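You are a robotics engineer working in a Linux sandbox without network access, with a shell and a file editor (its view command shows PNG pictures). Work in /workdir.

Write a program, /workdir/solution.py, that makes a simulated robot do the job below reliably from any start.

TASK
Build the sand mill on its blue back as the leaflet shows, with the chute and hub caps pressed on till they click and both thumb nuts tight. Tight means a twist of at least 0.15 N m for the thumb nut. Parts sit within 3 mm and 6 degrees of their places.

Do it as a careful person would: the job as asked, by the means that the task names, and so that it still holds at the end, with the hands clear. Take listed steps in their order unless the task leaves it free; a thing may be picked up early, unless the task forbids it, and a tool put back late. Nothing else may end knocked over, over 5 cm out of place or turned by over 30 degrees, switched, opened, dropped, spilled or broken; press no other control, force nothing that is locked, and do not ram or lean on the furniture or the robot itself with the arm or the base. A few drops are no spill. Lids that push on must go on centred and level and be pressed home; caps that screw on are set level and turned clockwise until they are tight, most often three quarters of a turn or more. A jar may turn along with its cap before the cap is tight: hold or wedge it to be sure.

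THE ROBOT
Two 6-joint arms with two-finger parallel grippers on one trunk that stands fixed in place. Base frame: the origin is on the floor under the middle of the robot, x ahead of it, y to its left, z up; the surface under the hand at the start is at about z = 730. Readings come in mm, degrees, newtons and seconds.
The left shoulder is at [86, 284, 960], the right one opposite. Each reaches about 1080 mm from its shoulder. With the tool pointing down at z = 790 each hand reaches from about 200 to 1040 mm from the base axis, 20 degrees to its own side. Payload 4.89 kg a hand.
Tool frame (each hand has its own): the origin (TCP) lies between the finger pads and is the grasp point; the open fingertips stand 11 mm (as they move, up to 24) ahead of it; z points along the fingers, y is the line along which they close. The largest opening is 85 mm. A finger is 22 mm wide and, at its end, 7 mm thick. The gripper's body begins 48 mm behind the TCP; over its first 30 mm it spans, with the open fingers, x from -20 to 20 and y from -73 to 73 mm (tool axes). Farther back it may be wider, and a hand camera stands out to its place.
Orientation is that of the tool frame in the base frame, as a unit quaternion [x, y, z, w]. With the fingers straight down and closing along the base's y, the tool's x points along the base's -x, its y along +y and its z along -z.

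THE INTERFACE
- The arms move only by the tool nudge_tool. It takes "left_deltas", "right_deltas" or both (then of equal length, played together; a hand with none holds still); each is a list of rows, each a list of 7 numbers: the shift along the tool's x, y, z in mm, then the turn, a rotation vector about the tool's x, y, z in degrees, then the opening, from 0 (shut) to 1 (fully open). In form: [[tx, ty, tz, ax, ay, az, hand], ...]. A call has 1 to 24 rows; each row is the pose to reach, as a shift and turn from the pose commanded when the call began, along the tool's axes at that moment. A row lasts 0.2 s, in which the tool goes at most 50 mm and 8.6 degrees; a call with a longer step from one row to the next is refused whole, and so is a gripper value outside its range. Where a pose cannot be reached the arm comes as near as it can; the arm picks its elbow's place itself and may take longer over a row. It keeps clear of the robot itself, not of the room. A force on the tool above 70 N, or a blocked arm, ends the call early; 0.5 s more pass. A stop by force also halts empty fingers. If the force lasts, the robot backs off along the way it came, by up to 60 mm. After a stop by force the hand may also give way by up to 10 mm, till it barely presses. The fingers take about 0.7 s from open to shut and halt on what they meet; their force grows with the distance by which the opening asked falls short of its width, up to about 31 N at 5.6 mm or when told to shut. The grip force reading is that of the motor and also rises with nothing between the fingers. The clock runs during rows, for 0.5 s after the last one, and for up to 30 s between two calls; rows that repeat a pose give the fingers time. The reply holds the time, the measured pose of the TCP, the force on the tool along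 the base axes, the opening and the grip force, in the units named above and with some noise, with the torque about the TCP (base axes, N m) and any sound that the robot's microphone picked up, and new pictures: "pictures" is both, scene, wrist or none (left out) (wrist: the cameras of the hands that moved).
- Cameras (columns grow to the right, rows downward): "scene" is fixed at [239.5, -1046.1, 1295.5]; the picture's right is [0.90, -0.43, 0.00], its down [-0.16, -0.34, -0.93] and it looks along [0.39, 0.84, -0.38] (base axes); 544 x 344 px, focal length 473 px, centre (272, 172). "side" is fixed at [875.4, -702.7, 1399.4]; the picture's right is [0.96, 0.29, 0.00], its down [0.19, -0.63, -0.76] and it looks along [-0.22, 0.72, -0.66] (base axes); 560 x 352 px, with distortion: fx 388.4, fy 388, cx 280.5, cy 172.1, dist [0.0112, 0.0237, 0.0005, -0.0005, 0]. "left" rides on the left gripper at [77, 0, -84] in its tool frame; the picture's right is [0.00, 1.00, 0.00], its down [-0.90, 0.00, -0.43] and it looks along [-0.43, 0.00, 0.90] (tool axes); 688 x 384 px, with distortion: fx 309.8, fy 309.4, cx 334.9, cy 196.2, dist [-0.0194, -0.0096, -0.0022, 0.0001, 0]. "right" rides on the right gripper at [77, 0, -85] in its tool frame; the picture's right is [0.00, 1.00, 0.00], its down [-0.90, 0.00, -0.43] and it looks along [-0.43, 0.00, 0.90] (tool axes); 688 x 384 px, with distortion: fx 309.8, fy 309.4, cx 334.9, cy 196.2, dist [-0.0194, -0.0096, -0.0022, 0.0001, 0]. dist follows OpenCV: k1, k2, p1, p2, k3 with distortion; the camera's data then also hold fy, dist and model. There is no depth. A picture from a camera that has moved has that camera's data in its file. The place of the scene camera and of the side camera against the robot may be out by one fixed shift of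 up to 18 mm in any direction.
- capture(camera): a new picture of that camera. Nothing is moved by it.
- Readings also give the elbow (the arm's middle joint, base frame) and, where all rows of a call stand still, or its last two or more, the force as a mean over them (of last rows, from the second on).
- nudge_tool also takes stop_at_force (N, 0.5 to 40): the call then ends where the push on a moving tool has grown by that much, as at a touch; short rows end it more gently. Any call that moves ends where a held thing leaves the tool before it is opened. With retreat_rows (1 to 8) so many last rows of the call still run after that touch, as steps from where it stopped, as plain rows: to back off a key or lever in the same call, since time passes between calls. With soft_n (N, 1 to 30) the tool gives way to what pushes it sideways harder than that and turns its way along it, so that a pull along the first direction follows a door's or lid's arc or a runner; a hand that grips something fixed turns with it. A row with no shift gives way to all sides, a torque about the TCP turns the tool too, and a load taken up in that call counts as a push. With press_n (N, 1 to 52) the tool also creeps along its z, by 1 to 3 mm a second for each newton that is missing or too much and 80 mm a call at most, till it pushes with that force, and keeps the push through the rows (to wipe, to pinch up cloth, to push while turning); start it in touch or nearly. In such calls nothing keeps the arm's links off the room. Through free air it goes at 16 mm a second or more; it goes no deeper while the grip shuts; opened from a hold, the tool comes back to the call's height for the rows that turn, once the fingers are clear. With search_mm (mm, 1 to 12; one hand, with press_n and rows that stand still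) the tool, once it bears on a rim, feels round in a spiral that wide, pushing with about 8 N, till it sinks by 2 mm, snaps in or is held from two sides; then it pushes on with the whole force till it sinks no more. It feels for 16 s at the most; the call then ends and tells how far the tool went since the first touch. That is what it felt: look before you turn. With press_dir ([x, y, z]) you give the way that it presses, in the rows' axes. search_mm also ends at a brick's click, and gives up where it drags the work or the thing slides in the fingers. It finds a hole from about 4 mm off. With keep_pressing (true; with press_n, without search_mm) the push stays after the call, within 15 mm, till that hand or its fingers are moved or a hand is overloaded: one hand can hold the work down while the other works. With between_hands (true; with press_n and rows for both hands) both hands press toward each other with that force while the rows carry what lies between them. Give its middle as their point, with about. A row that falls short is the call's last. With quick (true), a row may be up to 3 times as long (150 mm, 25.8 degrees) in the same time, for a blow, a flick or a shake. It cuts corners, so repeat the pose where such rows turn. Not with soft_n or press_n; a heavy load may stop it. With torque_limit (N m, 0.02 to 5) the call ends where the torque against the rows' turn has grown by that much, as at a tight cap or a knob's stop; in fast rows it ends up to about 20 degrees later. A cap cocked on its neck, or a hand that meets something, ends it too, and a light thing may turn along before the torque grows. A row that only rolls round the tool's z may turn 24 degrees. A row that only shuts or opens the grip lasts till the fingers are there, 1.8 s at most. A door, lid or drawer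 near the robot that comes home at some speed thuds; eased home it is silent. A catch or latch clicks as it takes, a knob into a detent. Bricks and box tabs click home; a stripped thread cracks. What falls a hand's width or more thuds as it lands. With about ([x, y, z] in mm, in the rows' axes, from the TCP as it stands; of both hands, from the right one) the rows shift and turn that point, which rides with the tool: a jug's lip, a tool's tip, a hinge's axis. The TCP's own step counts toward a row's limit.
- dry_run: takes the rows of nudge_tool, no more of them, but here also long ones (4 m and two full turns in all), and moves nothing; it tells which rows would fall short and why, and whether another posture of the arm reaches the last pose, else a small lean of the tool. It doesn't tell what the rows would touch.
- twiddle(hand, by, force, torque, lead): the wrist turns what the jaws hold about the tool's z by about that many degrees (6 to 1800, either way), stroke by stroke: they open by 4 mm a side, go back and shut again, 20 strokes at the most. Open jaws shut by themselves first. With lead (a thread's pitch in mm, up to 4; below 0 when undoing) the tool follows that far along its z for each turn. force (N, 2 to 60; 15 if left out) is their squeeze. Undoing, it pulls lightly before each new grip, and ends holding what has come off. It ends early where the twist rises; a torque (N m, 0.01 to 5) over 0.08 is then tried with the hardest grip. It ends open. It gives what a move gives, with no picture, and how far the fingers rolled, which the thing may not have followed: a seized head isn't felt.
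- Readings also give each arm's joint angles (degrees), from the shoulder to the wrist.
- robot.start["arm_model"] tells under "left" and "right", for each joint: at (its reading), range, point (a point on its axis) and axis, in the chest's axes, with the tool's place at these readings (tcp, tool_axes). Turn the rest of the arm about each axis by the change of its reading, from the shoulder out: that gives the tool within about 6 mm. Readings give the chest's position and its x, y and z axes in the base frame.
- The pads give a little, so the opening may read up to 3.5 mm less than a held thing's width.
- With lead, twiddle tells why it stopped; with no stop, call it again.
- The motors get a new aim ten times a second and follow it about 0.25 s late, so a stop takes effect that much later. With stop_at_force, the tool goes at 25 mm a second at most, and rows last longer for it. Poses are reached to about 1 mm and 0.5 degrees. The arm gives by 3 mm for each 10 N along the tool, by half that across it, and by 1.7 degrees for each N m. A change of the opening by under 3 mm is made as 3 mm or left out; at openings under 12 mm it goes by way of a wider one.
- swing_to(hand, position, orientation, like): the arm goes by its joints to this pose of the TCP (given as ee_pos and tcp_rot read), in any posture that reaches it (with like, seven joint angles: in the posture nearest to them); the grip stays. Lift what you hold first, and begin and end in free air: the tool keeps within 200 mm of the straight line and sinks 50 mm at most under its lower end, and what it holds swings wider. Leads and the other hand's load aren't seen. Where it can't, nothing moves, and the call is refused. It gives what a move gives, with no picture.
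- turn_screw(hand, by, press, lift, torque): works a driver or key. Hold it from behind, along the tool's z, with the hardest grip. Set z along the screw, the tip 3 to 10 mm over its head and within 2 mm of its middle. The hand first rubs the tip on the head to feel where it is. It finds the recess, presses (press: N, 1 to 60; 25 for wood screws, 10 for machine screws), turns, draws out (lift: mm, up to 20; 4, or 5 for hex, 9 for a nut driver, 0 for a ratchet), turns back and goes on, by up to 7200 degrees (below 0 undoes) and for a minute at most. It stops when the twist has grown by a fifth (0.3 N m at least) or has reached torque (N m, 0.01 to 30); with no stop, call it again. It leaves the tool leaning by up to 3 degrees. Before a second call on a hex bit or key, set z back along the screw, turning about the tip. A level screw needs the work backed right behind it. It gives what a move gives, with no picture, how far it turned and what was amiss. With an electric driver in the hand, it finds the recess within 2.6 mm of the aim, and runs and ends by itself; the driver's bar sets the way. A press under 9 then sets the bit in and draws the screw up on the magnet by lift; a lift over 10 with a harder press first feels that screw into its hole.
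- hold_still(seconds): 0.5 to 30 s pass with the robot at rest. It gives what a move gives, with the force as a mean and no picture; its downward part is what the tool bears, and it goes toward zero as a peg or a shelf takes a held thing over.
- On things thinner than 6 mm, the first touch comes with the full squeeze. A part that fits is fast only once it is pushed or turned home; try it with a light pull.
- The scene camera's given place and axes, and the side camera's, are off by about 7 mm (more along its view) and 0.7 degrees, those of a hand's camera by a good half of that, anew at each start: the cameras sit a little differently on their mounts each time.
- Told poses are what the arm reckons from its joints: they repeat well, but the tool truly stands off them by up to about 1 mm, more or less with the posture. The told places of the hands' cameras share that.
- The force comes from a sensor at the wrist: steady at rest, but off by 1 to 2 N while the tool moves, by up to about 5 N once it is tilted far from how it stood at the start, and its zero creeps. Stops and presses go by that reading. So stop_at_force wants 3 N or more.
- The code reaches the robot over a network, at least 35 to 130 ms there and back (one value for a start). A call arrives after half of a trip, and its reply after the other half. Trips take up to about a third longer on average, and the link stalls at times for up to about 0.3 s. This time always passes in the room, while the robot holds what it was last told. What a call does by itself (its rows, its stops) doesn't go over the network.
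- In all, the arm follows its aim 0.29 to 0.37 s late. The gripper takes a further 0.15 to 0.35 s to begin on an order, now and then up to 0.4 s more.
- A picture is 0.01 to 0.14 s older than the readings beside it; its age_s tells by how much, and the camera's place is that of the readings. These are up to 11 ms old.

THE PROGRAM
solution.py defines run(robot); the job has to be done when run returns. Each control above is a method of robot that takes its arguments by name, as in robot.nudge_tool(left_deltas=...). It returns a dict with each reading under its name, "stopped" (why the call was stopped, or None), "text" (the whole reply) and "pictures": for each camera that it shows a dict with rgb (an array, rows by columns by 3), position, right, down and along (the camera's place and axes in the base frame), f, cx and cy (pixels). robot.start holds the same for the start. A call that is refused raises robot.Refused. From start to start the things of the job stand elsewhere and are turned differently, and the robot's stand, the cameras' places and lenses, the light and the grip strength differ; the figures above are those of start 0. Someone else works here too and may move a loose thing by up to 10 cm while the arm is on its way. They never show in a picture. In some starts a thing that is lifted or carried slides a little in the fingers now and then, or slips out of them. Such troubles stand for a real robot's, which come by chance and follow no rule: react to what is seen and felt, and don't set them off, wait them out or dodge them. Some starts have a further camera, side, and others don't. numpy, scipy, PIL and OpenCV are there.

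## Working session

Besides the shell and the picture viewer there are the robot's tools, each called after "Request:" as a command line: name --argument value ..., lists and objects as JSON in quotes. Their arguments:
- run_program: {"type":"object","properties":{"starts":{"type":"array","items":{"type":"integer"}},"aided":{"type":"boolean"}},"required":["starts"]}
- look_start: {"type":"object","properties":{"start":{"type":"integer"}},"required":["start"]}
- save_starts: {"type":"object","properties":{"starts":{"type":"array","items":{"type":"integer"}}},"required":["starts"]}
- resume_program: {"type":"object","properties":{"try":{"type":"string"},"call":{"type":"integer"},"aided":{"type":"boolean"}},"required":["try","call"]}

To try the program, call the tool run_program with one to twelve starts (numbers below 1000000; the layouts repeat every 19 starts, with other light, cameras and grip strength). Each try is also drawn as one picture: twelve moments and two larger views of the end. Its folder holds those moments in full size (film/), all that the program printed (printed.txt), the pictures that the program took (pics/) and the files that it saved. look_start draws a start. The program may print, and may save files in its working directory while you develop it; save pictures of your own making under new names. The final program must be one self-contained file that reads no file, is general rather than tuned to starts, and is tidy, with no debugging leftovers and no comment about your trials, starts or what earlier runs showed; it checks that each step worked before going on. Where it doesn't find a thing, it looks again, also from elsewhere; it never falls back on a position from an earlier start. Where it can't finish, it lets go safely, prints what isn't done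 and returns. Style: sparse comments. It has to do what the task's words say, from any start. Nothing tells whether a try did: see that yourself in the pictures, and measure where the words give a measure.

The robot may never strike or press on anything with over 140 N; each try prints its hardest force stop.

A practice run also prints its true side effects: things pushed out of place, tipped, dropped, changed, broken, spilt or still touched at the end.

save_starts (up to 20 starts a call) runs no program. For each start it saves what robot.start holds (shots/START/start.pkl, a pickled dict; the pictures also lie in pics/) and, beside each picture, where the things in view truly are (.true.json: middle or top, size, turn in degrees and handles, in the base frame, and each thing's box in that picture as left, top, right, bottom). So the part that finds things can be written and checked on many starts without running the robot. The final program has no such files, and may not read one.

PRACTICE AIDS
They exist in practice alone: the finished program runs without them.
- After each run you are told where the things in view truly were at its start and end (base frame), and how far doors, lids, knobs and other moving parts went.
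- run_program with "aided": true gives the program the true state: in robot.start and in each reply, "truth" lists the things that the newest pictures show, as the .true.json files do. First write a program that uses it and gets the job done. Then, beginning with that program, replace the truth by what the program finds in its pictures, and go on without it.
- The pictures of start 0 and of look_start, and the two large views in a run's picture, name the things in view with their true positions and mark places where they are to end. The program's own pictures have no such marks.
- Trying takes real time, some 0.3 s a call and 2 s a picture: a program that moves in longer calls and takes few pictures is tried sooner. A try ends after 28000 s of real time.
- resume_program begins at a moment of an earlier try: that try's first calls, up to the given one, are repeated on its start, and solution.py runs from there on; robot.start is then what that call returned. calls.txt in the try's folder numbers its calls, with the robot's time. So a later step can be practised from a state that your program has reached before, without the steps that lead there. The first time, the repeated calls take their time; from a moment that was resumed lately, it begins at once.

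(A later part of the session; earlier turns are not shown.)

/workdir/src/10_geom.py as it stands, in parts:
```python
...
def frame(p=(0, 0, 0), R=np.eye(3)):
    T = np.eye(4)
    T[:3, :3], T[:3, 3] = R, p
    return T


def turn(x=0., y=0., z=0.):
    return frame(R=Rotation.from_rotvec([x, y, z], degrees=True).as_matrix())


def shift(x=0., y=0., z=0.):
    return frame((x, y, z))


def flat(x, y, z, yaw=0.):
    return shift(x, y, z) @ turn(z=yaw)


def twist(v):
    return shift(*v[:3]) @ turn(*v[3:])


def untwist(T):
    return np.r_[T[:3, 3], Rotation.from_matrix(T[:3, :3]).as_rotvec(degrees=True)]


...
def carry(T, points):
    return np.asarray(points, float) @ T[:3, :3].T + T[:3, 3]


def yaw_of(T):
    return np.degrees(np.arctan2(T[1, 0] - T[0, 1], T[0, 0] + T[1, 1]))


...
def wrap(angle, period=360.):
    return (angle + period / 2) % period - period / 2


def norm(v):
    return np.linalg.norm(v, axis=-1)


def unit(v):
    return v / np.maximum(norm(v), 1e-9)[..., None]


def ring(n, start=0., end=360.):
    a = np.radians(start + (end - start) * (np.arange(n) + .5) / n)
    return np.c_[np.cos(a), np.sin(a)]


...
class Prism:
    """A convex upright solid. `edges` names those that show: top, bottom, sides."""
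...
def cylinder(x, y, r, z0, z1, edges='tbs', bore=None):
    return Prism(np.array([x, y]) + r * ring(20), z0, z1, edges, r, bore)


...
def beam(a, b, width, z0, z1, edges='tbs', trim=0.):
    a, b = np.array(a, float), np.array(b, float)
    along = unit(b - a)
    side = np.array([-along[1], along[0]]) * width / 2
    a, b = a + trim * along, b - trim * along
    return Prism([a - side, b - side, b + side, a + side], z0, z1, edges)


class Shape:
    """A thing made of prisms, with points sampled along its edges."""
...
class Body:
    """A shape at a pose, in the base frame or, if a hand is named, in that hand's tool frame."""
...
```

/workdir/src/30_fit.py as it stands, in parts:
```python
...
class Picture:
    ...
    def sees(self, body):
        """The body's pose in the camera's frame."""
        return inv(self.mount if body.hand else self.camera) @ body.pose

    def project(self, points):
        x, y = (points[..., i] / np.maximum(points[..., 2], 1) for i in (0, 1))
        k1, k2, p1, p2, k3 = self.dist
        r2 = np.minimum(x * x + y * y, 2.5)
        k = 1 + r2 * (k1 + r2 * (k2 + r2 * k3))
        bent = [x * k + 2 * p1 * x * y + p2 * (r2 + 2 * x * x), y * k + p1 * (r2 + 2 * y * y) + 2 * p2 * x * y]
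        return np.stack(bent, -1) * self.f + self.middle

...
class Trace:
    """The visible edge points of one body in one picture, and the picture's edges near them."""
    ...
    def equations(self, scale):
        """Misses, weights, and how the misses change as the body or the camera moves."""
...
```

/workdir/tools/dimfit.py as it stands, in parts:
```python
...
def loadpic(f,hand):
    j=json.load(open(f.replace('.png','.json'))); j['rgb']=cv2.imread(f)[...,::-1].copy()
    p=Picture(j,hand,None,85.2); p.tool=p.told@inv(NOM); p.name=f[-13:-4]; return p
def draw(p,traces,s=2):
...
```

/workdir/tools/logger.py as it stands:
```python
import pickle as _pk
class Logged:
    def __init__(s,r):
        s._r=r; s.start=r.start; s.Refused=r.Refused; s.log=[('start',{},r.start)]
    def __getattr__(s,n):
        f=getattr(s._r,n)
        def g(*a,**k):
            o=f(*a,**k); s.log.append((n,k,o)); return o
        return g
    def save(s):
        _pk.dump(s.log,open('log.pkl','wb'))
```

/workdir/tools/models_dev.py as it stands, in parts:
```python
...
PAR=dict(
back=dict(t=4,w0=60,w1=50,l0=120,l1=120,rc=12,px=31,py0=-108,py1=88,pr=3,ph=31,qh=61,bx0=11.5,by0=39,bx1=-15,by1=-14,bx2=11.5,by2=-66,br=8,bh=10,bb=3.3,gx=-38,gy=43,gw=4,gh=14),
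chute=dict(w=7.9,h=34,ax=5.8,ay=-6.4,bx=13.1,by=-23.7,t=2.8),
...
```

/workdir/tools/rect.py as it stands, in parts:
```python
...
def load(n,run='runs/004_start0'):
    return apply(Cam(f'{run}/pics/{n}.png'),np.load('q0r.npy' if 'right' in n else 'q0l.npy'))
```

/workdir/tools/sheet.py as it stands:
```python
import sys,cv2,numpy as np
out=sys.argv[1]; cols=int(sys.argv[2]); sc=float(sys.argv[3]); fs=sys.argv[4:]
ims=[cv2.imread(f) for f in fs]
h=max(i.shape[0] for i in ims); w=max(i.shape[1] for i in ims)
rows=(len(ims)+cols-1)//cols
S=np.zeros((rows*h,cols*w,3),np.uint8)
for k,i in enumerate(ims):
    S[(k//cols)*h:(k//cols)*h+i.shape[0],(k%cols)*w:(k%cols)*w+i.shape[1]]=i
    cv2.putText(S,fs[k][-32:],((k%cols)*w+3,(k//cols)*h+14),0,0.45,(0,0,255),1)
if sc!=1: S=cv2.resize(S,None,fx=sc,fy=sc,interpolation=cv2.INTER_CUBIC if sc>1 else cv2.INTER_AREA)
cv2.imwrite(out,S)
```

View /workdir/v/a.png

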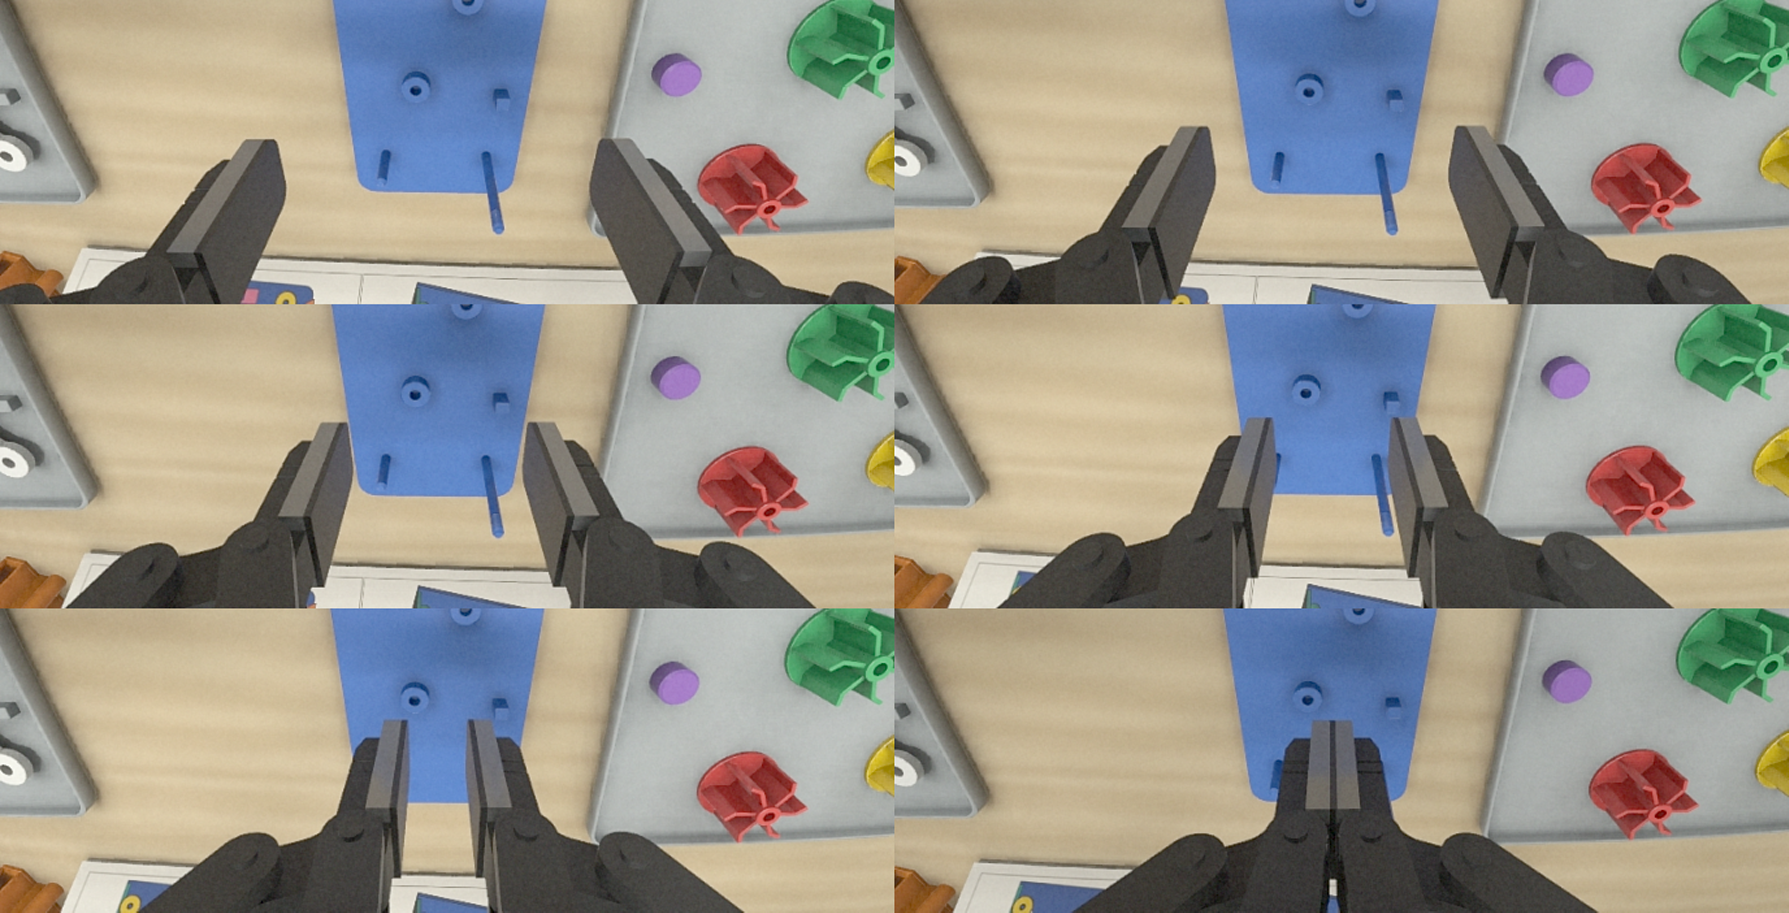

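```bash
cd /workdir; sed -i "s/p.name=f\[-13:-4\]/p.name=os.path.basename(f)[:-4]/" tools/dimfit.py; sed -i 's/^def fingers(w,\*\*k): .*/def fingers(o,**k): return make("fingers",dict(dict(o=o,w=11,i=0,t=7.5,l=37.5,tip=tipz(o)),**k))/; s/py0=-108/py0=-106/g; s/bh=10,/bh=12,/; s/gh=14/gh=16/; s/eh=10/eh=5.3/' tools/models_dev.py; python3 tools/dimfit.py | grep -v '\[.*\]$'; python3 tools/fingfit.py;  python3 tools/sheet.py v/a.png 2 0.6 v/fit_015_right.png v/fit_031_right.png v/fit_059_left.png v/fit_055_left.png
```

```text
rms 0.4998042442204634 hit 0.7914390070079582
rms 0.2148316603688615 hit 0.9041394660970108
back t=4.25 w0=59.87 w1=49.81 l1=119.61(+-0.10) rc=11.94(+-0.18) px=30.96 py0=-106.14 py1=87.81 pr=2.82 bx0=12.00 by0=37.86 bx1=-14.01 by1=-14.13 bx2=12.02 by2=-66.12 br=7.62 bh=12.40 bb=3.02 gx=-36.00 gy=43.84 gw=3.59 gh=15.97(+-0.12)
chute w=7.80 h=33.58 ax=5.25(+-0.11) bx=13.02(+-0.16) by=-23.74(+-0.11) t=2.73
wheel r=25.92 d=2.51 hr=6.89 hb=3.29 h=29.66 ph=27.55 k=18.82 tx=24.26 ty=4.81 t=2.29
hopper px=30.98 r=6.89 b=3.47 h=40.57 y0=-16.04 y1=33.90 w0=7.96 w1=35.85 t=2.00 hh=40.63
foot px=31.03 r=6.86 b=3.50 h=40.38 y0=-13.91 y1=-9.22 w=55.68 t=2.99
bar py1=88.18(+-0.11) bx0=11.94 by0=38.10 bx1=-14.04 by1=-13.97 bx2=11.93 by2=-66.01 t=5.32 r=11.98 er=11.87 eh=5.50 eb=3.92 cr=6.32 ch=11.60 cb=3.96 lw=14.94 rw=11.82 rh=10.48 trim=17.18
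nut r=12.11 h=14.88 b=3.20 kr=12.25
cap r=10.93 h=10.33
axle r=2.85 sr=8.82 sh=11.34
right 85.2 {'w': 11.0, 'i': -3.03, 't': 1.47, 'tip': 5.08} 10.79 [ 6.4  -0.14] 0.8
right 85.2 {'w': 11.0, 'i': -3.07, 't': 1.44, 'tip': 5.1} 10.79 [ 6.4  -0.14] 0.81
right 68.4 {'w': 11.0, 'i': -1.5, 't': 4.24, 'tip': 13.34} 16.76 [ 3.59 -0.12] 0.68
right 51.2 {'w': 11.0, 'i': 0.27, 't': 6.89, 'tip': 21.94} 20.86 [-0.55 -0.12] 0.91
right 34.4 {'w': 11.0, 'i': 0.09, 't': 6.69, 'tip': 24.52} 23.32 [-0.47 -0.08] 0.86
right 17.2 {'w': 11.0, 'i': 0.34, 't': 7.2, 'tip': 25.15} 24.46 [-2.38 -0.1 ] 0.98
right 6.4 {'w': 11.0, 'i': 0.26, 't': 7.06, 'tip': 25.13} 24.51 [-2.38 -0.12] 0.83
right 0.0 {'w': 11.0, 'i': -0.0, 't': 6.48, 'tip': 23.62} 24.29 [-1.67 -0.73] 0.72
left 85.2 {'w': 11.0, 'i': -2.66, 't': 2.01, 'tip': 4.0} 10.79 [6.89 0.18] 0.8
left 85.2 {'w': 11.0, 'i': -2.91, 't': 1.73, 'tip': 3.15} 10.79 [7.34 0.22] 0.86
left 51.2 {'w': 11.0, 'i': 0.44, 't': 6.98, 'tip': 21.6} 20.86 [-0.55  0.43] 0.86
left 17.2 {'w': 11.0, 'i': 0.39, 't': 7.02, 'tip': 25.95} 24.46 [-1.67  0.43] 0.87
```

View /workdir/v/a.png

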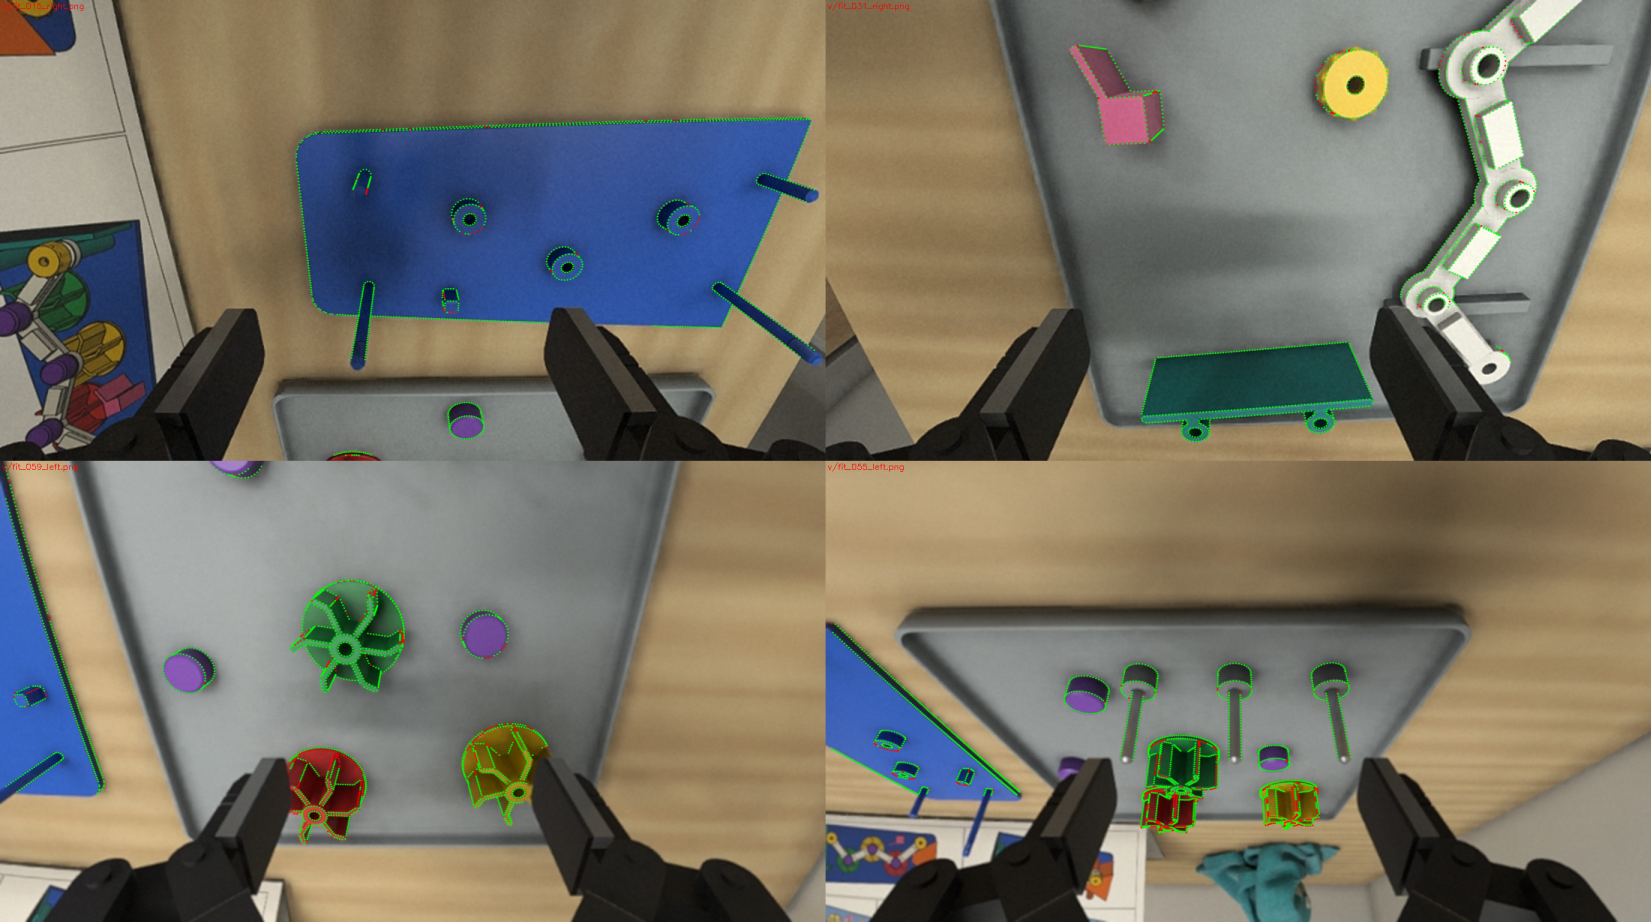

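```bash
cd /workdir; cat > src/20_parts.py <<'E'

# The kit. Each part's frame is at its underside and is turned like the back's when it is built in.

POSTS = [(-31, 88), (-31, -106)]
PINS = [(31, 88), (31, -106)]
BOSSES = [(12, 38), (-14, -14), (12, -66)]
PEG = (-36, 44)
PLATE, BOSS_TOP, PEG_TOP, PIN_TOP, POST_TOP, SLEEVE_TOP, AXLE_TOP = 4, 12, 16, 34, 64, 45, 56
BAR_THICK, COLLAR = 5.3, 11.6


def back_shape():
    corner = np.array([38.35, 107.7]) + 12 * ring(7, -4, 97)
    outline = [(-59.9, -120), (59.9, -120), *corner, *(corner * [-1, 1])[::-1]]
    return Shape([Prism(outline, 0, 4.2), box(-39.6, -32.4, 40.3, 47.5, PLATE, PEG_TOP)]
                 + [cylinder(x, y, 7.6, PLATE, 12.3, bore=3.05) for x, y in BOSSES]
                 + [cylinder(x, y, 2.85, PLATE, PIN_TOP - 2, 'bs') for x, y in PINS]
                 + [cylinder(x, y, 2.85, PLATE, POST_TOP - 2, 'bs') for x, y in POSTS])


def wheel_shape():
    solids = [cylinder(0, 0, 25.9, 0, 2.5), cylinder(0, 0, 6.9, 2.5, 29.7, 't', 3.3)]
    for angle in range(0, 360, 60):
        a, b, c, d = carry(turn(z=angle), [(6, 0, 0), (19.1, 0, 0), (18.5, -.2, 0), (24.3, 4.8, 0)])[:, :2]
        solids += [beam(a, b, 2.3, 2.5, 27.6, 'tb'), beam(c, d, 2.3, 2.5, 27.6)]
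    return Shape(solids)


def bar_shape():
    knots = [POSTS[0], *BOSSES, POSTS[1]]
    solids = [cylinder(x, y, 11.9, 0, BAR_THICK + .1, bore=3.9) for x, y in POSTS]
    for x, y in BOSSES:
        solids += [cylinder(x, y, 12, 0, BAR_THICK), cylinder(x, y, 6.3, BAR_THICK, COLLAR, bore=3.95)]
    for a, b in zip(knots, knots[1:]):
        solids += [beam(a, b, 14.9, 0, BAR_THICK, 'tb'), beam(a, b, 11.8, BAR_THICK, 10.5, trim=17.2)]
    return Shape(solids)


SLEEVES = [cylinder(x, 0, 6.9, 0, 40.6, bore=3.5) for x in (-31, 31)]
SHAPES = {
    'back': back_shape(),
    'axle': Shape([cylinder(0, 0, 2.85, 0, 51, 's')]),
    'socket': Shape([cylinder(0, 0, 8.8, 0, 11.4)]),
    'chute': Shape([box(-7.8, 7.8, -7.8, 7.8, 0, 33.7), beam((5.25, -6.4), (13, -23.7), 2.7, 0, 33.7)], 1.2),
    'wheel': wheel_shape(),
    'hopper': Shape([Prism([(-8, -16), (8, -16), (35.9, 33.9), (-35.9, 33.9)], 0, 40.6),
                     box(-26, 26, -2, 2, 0, 40.6, 'tb'), *SLEEVES]),
    'foot': Shape([box(-55.7, 55.7, -13.9, -9.2, 0, 40.5), *SLEEVES,
                   *[box(x - 3, x + 3, -11, -5, 0, 40.5, 'tb') for x in (-31, 31)]]),
    'bar': bar_shape(),
    'nut': Shape([cylinder(0, 0, 12.1, 0, 14.9, 't', 3.2), cylinder(0, 0, 12.3, 0, 13, 'bs')], 1.2),
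    'cap': Shape([cylinder(0, 0, 10.9, 0, 10.5)], 1.2),
}


def fingertip(opening):
    """How far the fingertips stand ahead of the TCP."""
    return np.sqrt(57.15 ** 2 - (opening / 2 - 5.4) ** 2) - 32.3


def fingers(opening):
    tip, solids = fingertip(opening), []
    for side in (1, -1):
        for half, inner, outer, start, end in ((11.2, 0, 7.5, 0, 38), (9, 7, 14, 9, 45), (13, 0, 16, 37, 60),
                                               (18, 10, 40, 43, 80)):
            y = sorted((side * (opening / 2 + inner), side * (opening / 2 + outer)))
            solids.append(box(-half, half, *y, tip - end, tip - start, ''))
    return Shape(solids, 20)

E
cat >> src/30_fit.py <<'E'

def freedom(spread, about=np.eye(4)):
    """A body's likely errors (3 shifts, 3 turns), given along the axes of a frame within the body."""
    R, p = about[:3, :3], about[:3, 3]
    lever = np.radians(np.cross(p, R.T).T)
    return np.block([[R, lever], [np.zeros((3, 3)), R]]) * np.array(spread, float)


WIDE = ((9, 4), (7, 3), (4, 1.5), (3, 1), (2, .7))
NEAR = ((5, 2), (3, 1), (2, .7))


def refine(pictures, free, scenery=(), steps=NEAR, mount=None):
    """Moves the bodies in `free` (body: its freedom) onto the pictures' edges; returns their traces.

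    With `mount`, a freedom too, the camera's place on the hand is fitted as well."""
    bodies = list(free)
    blocks = [free[b] for b in bodies]
    if mount is not None:
        blocks += [mount] + [freedom([.2] * 3 + [.05] * 3)] * len(pictures)
    x = np.zeros(6 * len(blocks))
    everything = bodies + [b for b in scenery if b not in free]
    for reach, scale in steps:
        traces = [(i, j, Trace(p, b, everything + p.own, reach))
                  for i, b in enumerate(bodies) for j, p in enumerate(pictures)]
        traces = [(i, j, t) for i, j, t in traces if len(t.uv)]
        for _ in range(3):
            H, g = np.eye(len(x)), x.copy()
            for i, j, trace in traces:
                miss, weight, by_body, by_camera = trace.equations(scale)
                used = {i: by_body}
                if mount is not None:
                    used.update({len(bodies): by_camera, len(bodies) + 1 + j: by_camera})
                J = np.hstack([used[k] @ blocks[k] for k in used])
                columns = np.concatenate([np.arange(6 * k, 6 * k + 6) for k in used])
                H[np.ix_(columns, columns)] += J.T @ (J * weight[:, None])
                g[columns] += J.T @ (weight * miss)
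            step = -np.linalg.solve(H, g)
            x += step
            moves = [twist(block @ s) for block, s in zip(blocks, step.reshape(-1, 6))]
            for body, move in zip(bodies, moves):
                body.pose = body.pose @ move
            for picture, move in zip(pictures, moves[len(bodies) + 1:]):
                picture.mount = picture.mount @ moves[len(bodies)]
                picture.tool = picture.tool @ picture.mount @ move @ inv(picture.mount)
    return {b: [t for i, _, t in traces if bodies[i] is b] for b in bodies}


def support(traces, least=12):
    """The share of a body's visible edge points that lie on edges of the pictures."""
    hits = np.concatenate([t.hits() for t in traces] + [np.zeros(0)])
    return hits.sum() / max(len(hits), least)

E
cat > src/50_arm.py <<'E'

# Moving.

DOWN = turn(y=180)


class Chain:
    """An arm's kinematics, from the model that the robot gives."""

    def __init__(self, model, chest):
        self.real = [i for i, axis in enumerate(model['axis']) if any(axis)]
        self.zero = np.array(model['at'])[self.real]
        self.range = np.array(model['range'])[self.real]
        self.points = carry(chest, np.array(model['point'])[self.real])
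        self.axes = unit(np.array(model['axis'])[self.real] @ chest[:3, :3].T)
        self.tool = chest @ frame(model['tcp'], Rotation.from_matrix(np.array(model['tool_axes']).T).as_matrix())
        self.base = self.points[0]

    def forward(self, q):
        """The tool's pose, and each joint's place and axis."""
        turns = Rotation.from_rotvec(self.axes * (q - self.zero)[:, None], degrees=True).as_matrix()
        T, points, axes = np.eye(4), [], []
        for R, point, axis in zip(turns, self.points, self.axes):
            points.append(T[:3, :3] @ point + T[:3, 3])
            axes.append(T[:3, :3] @ axis)
            T = T @ frame(point - R @ point, R)
        return T @ self.tool, np.array(points), np.array(axes)

    def solve(self, goal, seed=None):
        """Joint angles for a pose in the arm's usual posture, or None."""
        q = (self.zero if seed is None else seed).copy()
        for _ in range(40):
            T, points, axes = self.forward(q)
            sense = np.sign(axes[-1] @ T[:3, 2])
            E = T[:3, :3].T @ goal[:3, :3]
            roll = np.degrees(np.arctan2(E[1, 0] - E[0, 1], E[0, 0] + E[1, 1]))
            if abs(roll) > 20:
                q[-1] += sense * roll
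                continue
            error = np.r_[goal[:3, 3] - T[:3, 3], 300 * T[:3, :3] @ Rotation.from_matrix(E).as_rotvec()]
            if norm(error) < .5:
                q[-1] = wrap(q[-1])
                return q if ((q > self.range[:, 0] + 3) & (q < self.range[:, 1] - 3)).all() else None
            J = np.r_[np.cross(axes, T[:3, 3] - points).T, 300 * axes.T]
            step = np.degrees(np.linalg.solve(J.T @ J + 30 * np.eye(len(q)), J.T @ error))
            if abs(step).max() < .02:
                break
            q += step / max(1, abs(step).max() / 25)
            q[2] = max(q[2], 3)
        return None


class Arm:
    def __init__(self, link, hand):
        self.link, self.hand = link, hand
        start = link.reply
        chest = frame(start['chest position'], np.array(start['chest axes']).T)
        self.chain = Chain(start['arm_model'][hand], chest)
        self.order = min(self.opening, 85) / 85
        self.mount = inv(self.pose) @ Picture(start['pictures'][hand]).told
        self.sense = np.sign(self.chain.axes[-1] @ self.chain.tool[:3, 2])

    def reading(self, name):
        return self.link.reply[f'{self.hand}_{name}']

    @property
    def pose(self):
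        return frame(self.reading('ee_pos'), Rotation.from_quat(self.reading('tcp_rot')).as_matrix())

    @property
    def opening(self):
        return self.reading('gripper_width')

    @property
    def joints(self):
        return np.array(self.reading('joint angles'))[self.chain.real]

    @property
    def force(self):
        return np.array(self.link.reply.get(f'{self.hand}_mean force', self.reading('contact_force')))

    def play(self, steps, **options):
        """Runs poses given from the tool's present one."""
        rows = [[*map(float, untwist(step)), float(self.order)] for step in steps]
        return self.link.call('nudge_tool', **{f'{self.hand}_deltas': rows}, **options)

    def line(self, start, goal, stride=40., roll=0.):
        """Poses along a straight way, rolling the wrist in the given sense."""
        rest = untwist(inv(start) @ goal @ turn(z=-roll))
        n = int(max(norm(rest[:3]) / stride, (norm(rest[3:]) + abs(roll)) / 8)) + 1
        return [start @ twist(rest * i / n) @ turn(z=roll * i / n) for i in range(1, n + 1)]

    def follow(self, poses, rest=1, **options):
        """Goes through the poses; returns why it was stopped, or None."""
        origin = self.pose
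        while poses:
            batch, poses = poses[:21], poses[21:]
            last = {} if poses else options
            reply = self.play([inv(origin) @ p for p in batch + batch[-1:] * (0 if poses else rest)],
                              **{**{k: v for k, v in options.items() if k != 'pictures'}, **last})
            if reply['stopped']:
                return reply['stopped']
            origin = batch[-1]
        return None

    def move(self, goal, stride=40., **options):
        q = self.chain.solve(goal, self.joints)
        roll = 0. if q is None else self.sense * (q[-1] - self.joints[-1])
        return self.follow(self.line(self.pose, goal, stride, roll), **options)

    def grip(self, opening):
        self.order = float(np.clip(opening / 85, 0, 1))
        return self.play([np.eye(4)] * 3)

    def look(self):
        reply = self.link.reply
        shot = reply['pictures'].pop(self.hand, None)
        if shot is None:
            shot = self.link.robot.capture(camera=self.hand)['pictures'][self.hand]
        picture = Picture(shot, self.hand, self.pose, self.opening)
        picture.mount = self.mount
        picture.own = [Body(fingers(self.opening), np.eye(4), self.hand)]
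        return picture

    def look_from(self, goal):
        self.move(goal, rest=2, pictures='wrist')
        return self.look()

    def viewpoint(self, target, distance, heading, lean=0.):
        """The tool's pose with the target on the camera's axis."""
        T = turn(z=heading) @ turn(y=-lean) @ DOWN
        T[:3, 3] = target - carry(T @ self.mount, [0, 0, distance])
        return T


class Link:
    """The robot and its newest readings."""

    def __init__(self, robot):
        self.robot, self.reply = robot, dict(robot.start, pictures=dict(robot.start['pictures']))

    def call(self, name, **arguments):
        reply = getattr(self.robot, name)(**arguments)
        self.reply = dict(reply, pictures=dict(reply.get('pictures') or {}))
        return self.reply

E
cat > tools/exp2.py <<'E'
import time,traceback
def run(robot):
    robot=Logged(robot); t=time.time()
    try: main(robot)
    except Exception: traceback.print_exc()
    finally: robot.save(); print('real',time.time()-t)
def draw(p,traces,name,s=2):
    im=cv2.resize(p.rgb[...,::-1],None,fx=s,fy=s,interpolation=cv2.INTER_CUBIC)
    for t in traces:
        if not len(t.uv) or t.picture is not p: continue
        uv=p.project(carry(p.sees(t.body),t.points))
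        for u,h in zip((uv+.5)*s-.5,t.hits()): cv2.circle(im,tuple(np.round(u*16).astype(int)),10,(0,255,0) if h else (0,0,255),-1,cv2.LINE_AA,4)
    cv2.imwrite(name+'.png',im)
OFF={'sand mill back':('back',0,0),'cross bar':('bar',10,9),'sand chute':('chute',-3.3,8.2),'sand hopper':('hopper',0,-9),'mill foot':('foot',0,3.5),'thumb nut':('nut',0,0),'hub cap':('cap',0,0),'steel axle':('axle',0,0),'wheel':('wheel',0,0)}
def truth(T):
    out=[]
    for t in T:
        k=OFF.get(t['name'],OFF['wheel'] if 'wheel' in t['name'] else None)
        if k:
            b=Body(SHAPES[k[0]],flat(*t['centre'][:2],t['foot_top_z'][0]+(k[0]=='bar'),t['yaw'])@shift(k[1],k[2])); b.kind=k[0]; b.name=t['name']; out.append(b)
    return out
def short(arm):
    r=arm.link.reply; h=arm.hand
    base=('time','left_','right_','chest','left j','right j','stops so')
    extra=' | '.join(l for l in r['text'].split('\n') if not l.startswith(base))
    return f"{r[h+'_ee_pos']} F{r[h+'_contact_force']} T{r[h+'_torque']} w{r[h+'_gripper_width']} g{r[h+'_grip_force']} {extra}"
LEVEL=freedom([4,4,0,0,0,4]); N=[0]
def fit(p,free,scen,steps=NEAR,tag=''):
    old={b:b.pose.copy() for b in free}
    tr=refine([p],free,scen,steps); N[0]+=1
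    for b in free: print('  fit',N[0],tag,b.kind,untwist(inv(old[b])@b.pose).round(2),round(support(tr[b]),2),sum(len(t.uv) for t in tr[b]))
    draw(p,sum(tr.values(),[]),f'f{N[0]:02d}_{tag}')
    return tr
def calib(arm,back,S):
    c=carry(back.pose,[0,0,4])
    arm.move(flat(c[0]-60,c[1],930)@DOWN)
    ps=[arm.look_from(arm.viewpoint(c,d,a,l)) for d,a,l in((260,0,0),(190,90,0),(190,0,20),(190,-90,0))]
    m0=arm.mount
    tr=refine(ps,{back:freedom([5,5,1,.05,.05,3])},S,((16,8),(12,6))+WIDE,mount=freedom([4,4,10,.5,.5,.5]))
    arm.mount=ps[0].mount; print('calib',untwist(inv(m0)@arm.mount).round(2),untwist(back.pose).round(2),support(tr[back]))
def pick(arm,part,S,G,width,opening):
    # G: tool pose in the part's frame with the fingertips as origin
    c=part.centre
    head=yaw_of(part.pose@G@inv(DOWN))
    p=arm.pose; p[2,3]=max(p[2,3],880); arm.move(p)
    v=arm.viewpoint(c,215,head); 
    p=arm.look_from(v)
    fit(p,{part:LEVEL if part.kind!='bar' else freedom([3,3,1,2,2,3])},S,WIDE,'look')
    T=part.pose@G@shift(z=-fingertip(width))
    arm.order=opening/85
    arm.move(shift(z=50)@T); arm.move(shift(z=5)@T,15); arm.move(T,rest=2)
    print('at grasp err',untwist(inv(T)@arm.pose).round(2),short(arm))
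    held=inv(arm.pose)@part.pose
    arm.grip(0); print('gripped',short(arm))
    arm.move(shift(z=20)@arm.pose,8); print('lifted',short(arm))
    p=arm.pose; p[2,3]=870; arm.move(p)
    held[1,3]=(inv(T)@part.pose)[1,3]
    part.pose,part.hand=held,arm.hand
def hover(arm,part,back,S,seat,z,n=2):
    for i in range(n):
        goal=back.pose@shift(z=z)@seat@inv(part.pose)
        if i==0:
            g=goal.copy(); g[2,3]=max(g[2,3],870); arm.move(g)
        p=arm.look_from(goal)
        fit(p,{back:freedom([2,2,0,0,0,1]),part:freedom([1,.5,.3,.3,1,1],inv(part.pose))},S,NEAR,'hover')
        print('  off',untwist(inv(back.pose@shift(z=z)@seat)@arm.pose@part.pose).round(2))
def rel(arm,part,back,seat): return untwist(inv(back.pose@seat)@arm.pose@part.pose).round(2)
def lower(arm,part,back,seat,z,force=5,stride=4):
    arm.move(back.pose@shift(z=z)@seat@inv(part.pose),stride,stop_at_force=force)
    print('lowered',rel(arm,part,back,seat),short(arm))
def release(arm,part,opening):
    part.pose,part.hand=arm.pose@part.pose,None
    arm.grip(opening); print('released',short(arm))
    p=arm.pose; p[2,3]=870; arm.move(p,20)
def G(x,y,z,yaw): return flat(x,y,z,yaw)@DOWN
def main(robot):
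    link=Link(robot); L,R=Arm(link,'left'),Arm(link,'right')
    S=truth(robot.start['truth']); get=lambda k:[b for b in S if b.kind==k]
    back=get('back')[0]; by=yaw_of(back.pose)
    R.move(flat(600,-400,1000)@DOWN)
    calib(L,back,S)
    for ax,b in zip(get('axle'),BOSSES):
        ax.pose=flat(*ax.pose[:3,3],by)
        pick(L,ax,S,G(0,0,32,-by),6,25)
        seat=shift(*b,4)
        hover(L,ax,back,S,seat,12)
        lower(L,ax,back,seat,-2)
        release(L,ax,25)
        L.order=1
        p=L.look_from(L.viewpoint(ax.centre,200,0))
        fit(p,{back:LEVEL,ax:freedom([.3,.3,0,3,3,0])},S,NEAR,'after')
E
cat > tools/mk.sh <<'E'
#!/bin/bash
# mk.sh extra files... -> solution.py
cd /workdir; cat src/*.py "$@" > solution.py; python3 -m py_compile solution.py
E
chmod +x tools/mk.sh; tools/mk.sh tools/logger.py tools/exp2.py; python3 - <<'E'
exec(open('/workdir/solution.py').read())
import pickle
d=pickle.load(open('/workdir/shots/0/start.pkl','rb'))
class R: start=d
l=Link(R)
for h in HANDS:
    a=Arm(l,h); print(a.chain.forward(a.joints)[0].round(2),a.sense); t=time.time()
    for g in (flat(760.3,82.4,860)@DOWN,flat(760.3,82.4,860,100)@DOWN,flat(1000,82.4,860,100)@DOWN): print(a.chain.solve(g))
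    print(time.time()-t)
E
```

```text
[[-1.00000e+00  0.00000e+00  0.00000e+00  6.54220e+02]
 [ 0.00000e+00  1.00000e+00 -0.00000e+00  3.95580e+02]
 [-0.00000e+00 -0.00000e+00 -1.00000e+00  1.03798e+03]
 [ 0.00000e+00  0.00000e+00  0.00000e+00  1.00000e+00]] -1.0
[ 15.78704634  45.82152364  67.33169115 113.15306257  90.0040163
  15.81453516]
[ 15.7892112   45.83081235  67.31478253 113.14542704  90.00399543
 115.81669617]
None
0.013279199600219727
[[  -1.      0.      0.    725.43]
 [   0.      1.     -0.   -300.26]
 [  -0.     -0.     -1.    973.97]
 [   0.      0.      0.      1.  ]] 1.0
[ 26.73365921  59.57072796  41.20690086 100.77779646  89.99700831
  26.71208974]
[ 26.73189579  59.55772817  41.23226509 100.79015413  89.99700064
 -73.28967364]
None
0.012000799179077148
```

Request:
run_program --starts '[0]' --aided true

```text
start 0: the program ran to its end; ended at 95 s after 51 calls; force stops 0; side effects: none; picture: runs/006_start0/film.png
truly, at the start (base frame, mm): sand mill back middle [760.0, 83.0, 762.0], turned -91.0 degrees; cross bar middle [748.0, -209.0, 748.0], turned -88.0 degrees; steel axle middle [677.0, 389.0, 760.0], turned -90.0 degrees; red paddle wheel middle [866.0, 279.0, 749.0], turned 28.0 degrees; steel axle middle [677.0, 339.0, 760.0], turned -90.0 degrees; yellow paddle wheel middle [850.0, 390.0, 749.0], turned -73.0 degrees; steel axle middle [677.0, 289.0, 760.0], turned -90.0 degrees; green paddle wheel middle [770.0, 302.0, 749.0], turned -159.0 degrees; sand hopper middle [980.0, -258.0, 750.0], turned -105.0 degrees; mill foot middle [764.0, -327.0, 754.0], turned -88.0 degrees; hub cap middle [770.0, 368.0, 740.0], turned 41.0 degrees; hub cap middle [789.0, 214.0, 740.0], turned 76.0 degrees; hub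 cap middle [689.0, 257.0, 740.0], turned -56.0 degrees; sand chute middle [702.0, -367.0, 751.0], turned -88.0 degrees; thumb nut middle [699.0, -279.0, 741.0], turned -121.0 degrees; thumb nut middle [657.0, -358.0, 741.0], turned -88.0 degrees
truly, at the end (base frame, mm): sand mill back middle [759.0, 83.0, 762.0], turned -91.0 degrees; cross bar middle [748.0, -209.0, 748.0], turned -88.0 degrees; steel axle middle [796.0, 70.0, 761.0], turned -89.0 degrees; red paddle wheel middle [866.0, 279.0, 749.0], turned 28.0 degrees; steel axle middle [744.0, 97.0, 761.0], turned -89.0 degrees; yellow paddle wheel middle [850.0, 390.0, 749.0], turned -73.0 degrees; steel axle middle [693.0, 72.0, 761.0], turned -89.0 degrees; green paddle wheel middle [770.0, 302.0, 749.0], turned -159.0 degrees; sand hopper middle [980.0, -258.0, 750.0], turned -105.0 degrees; mill foot middle [764.0, -327.0, 754.0], turned -88.0 degrees; hub cap middle [770.0, 368.0, 740.0], turned 41.0 degrees; hub cap middle [789.0, 214.0, 740.0], turned 76.0 degrees; hub cap middle [689.0, 257.0, 740.0], turned -56.0 degrees; sand chute middle [702.0, -367.0, 751.0], turned -88.0 degrees; thumb nut middle [699.0, -279.0, 741.0], turned -121.0 degrees; thumb nut middle [657.0, -358.0, 741.0], turned -88.0 degrees
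 -0.01] 0.95 593
  fit 4 after axle [-0.02  0.    0.   -0.08 -0.36  0.  ] 0.48 60
  fit 5 look axle [ 0.52  0.76  0.    0.    0.   -0.  ] 0.85 66
at grasp err [-0.35 -0.06 -0.2   0.    0.11 -0.  ] [678.1, 338.4, 791.0] F[-0.2, 0.2, 0.4] T[-0.04, -0.03, -0.01] w24.4 g0.0 
gripped [678.1, 338.4, 791.0] F[0.0, 0.2, 0.5] T[-0.03, -0.01, -0.01] w6.0 g29.2 
lifted [677.9, 338.3, 810.1] F[-0.5, -0.1, -0.5] T[0.03, -0.09, -0.02] w6.0 g29.1 
  fit 6 hover back [-0.29  0.3  -0.   -0.   -0.   -0.08] 0.92 420
  fit 6 hover axle [-0.18  0.2  -0.    0.08  0.04 -0.  ] 0.58 66
  off [-0.09 -0.16  0.41  0.17 -0.08  0.15]
  fit 7 hover back [-0.18 -0.19 -0.   -0.   -0.    0.01] 0.92 419
  fit 7 hover axle [-0.11  0.12 -0.    0.05  0.06  0.  ] 0.44 66
  off [ 0.27  0.85  0.31  0.22 -0.03  0.14]
lowered [-0.02 -0.06  2.71  0.22 -0.03  0.14] [745.0, 96.6, 792.2] F[0.0, -0.2, 0.7] T[0.03, -0.01, 0.0] w6.0 g29.0 stopped in row 5 (left hand): the force on the tool changed by as much as was asked; the commanded pose now lies on the row's line, as far along as the tool got
released [745.0, 96.5, 792.3] F[0.1, 0.3, -0.2] T[-0.04, -0.01, -0.01] w24.8 g0.1 
  fit 8 after back [ 0.1  -0.7   0.    0.   -0.    0.14] 0.95 777
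  fit 8 after axle [-0.04  0.   -0.   -0.06  0.15 -0.  ] 0.63 60
  fit 9 look axle [ 0.34 -0.16  0.    0.    0.    0.  ] 0.92 66
at grasp err [ 0.13  0.13  0.1  -0.23  0.11 -0.11] [676.7, 288.8, 790.7] F[-0.1, 0.5, 0.3] T[-0.07, -0.01, 0.0] w24.8 g0.0 
gripped [676.7, 288.8, 790.8] F[0.1, 0.4, 0.2] T[-0.06, 0.0, 0.0] w6.0 g29.6 
lifted [676.5, 288.9, 810.7] F[0.0, 0.7, -0.5] T[-0.11, -0.01, -0.04] w6.0 g28.4 
  fit 10 hover back [-0.12 -0.06  0.   -0.    0.   -0.  ] 0.92 474
  fit 10 hover axle [ 0.01  0.27 -0.    0.1   0.01 -0.  ] 0.67 66
  off [ 0.02  0.41 -0.05  0.19 -0.11  0.  ]
  fit 11 hover back [ 0.18 -0.17  0.   -0.   -0.    0.  ] 0.95 474
  fit 11 hover axle [ 0.02  0.36 -0.    0.15 -0.02 -0.  ] 0.61 66
  off [-0.15  0.49 -0.06 -0.12 -0.03 -0.  ]
lowered [-0.05  0.78  2.74 -0.12 -0.03 -0.  ] [692.3, 70.9, 791.9] F[-0.1, 0.3, 0.7] T[-0.02, -0.02, -0.01] w6.0 g29.0 stopped in row 5 (left hand): the force on the tool changed by as much as was asked; the commanded pose now lies on the row's line, as far along as the tool got
released [692.3, 70.9, 791.9] F[-0.1, 0.2, 0.0] T[-0.02, -0.03, -0.01] w24.8 g0.1 
  fit 12 after back [-0.19  0.55  0.   -0.   -0.    0.08] 0.93 911
  fit 12 after axle [-0.06  0.    0.   -0.06 -0.09  0.  ] 0.85 60
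real 196.45527601242065
```

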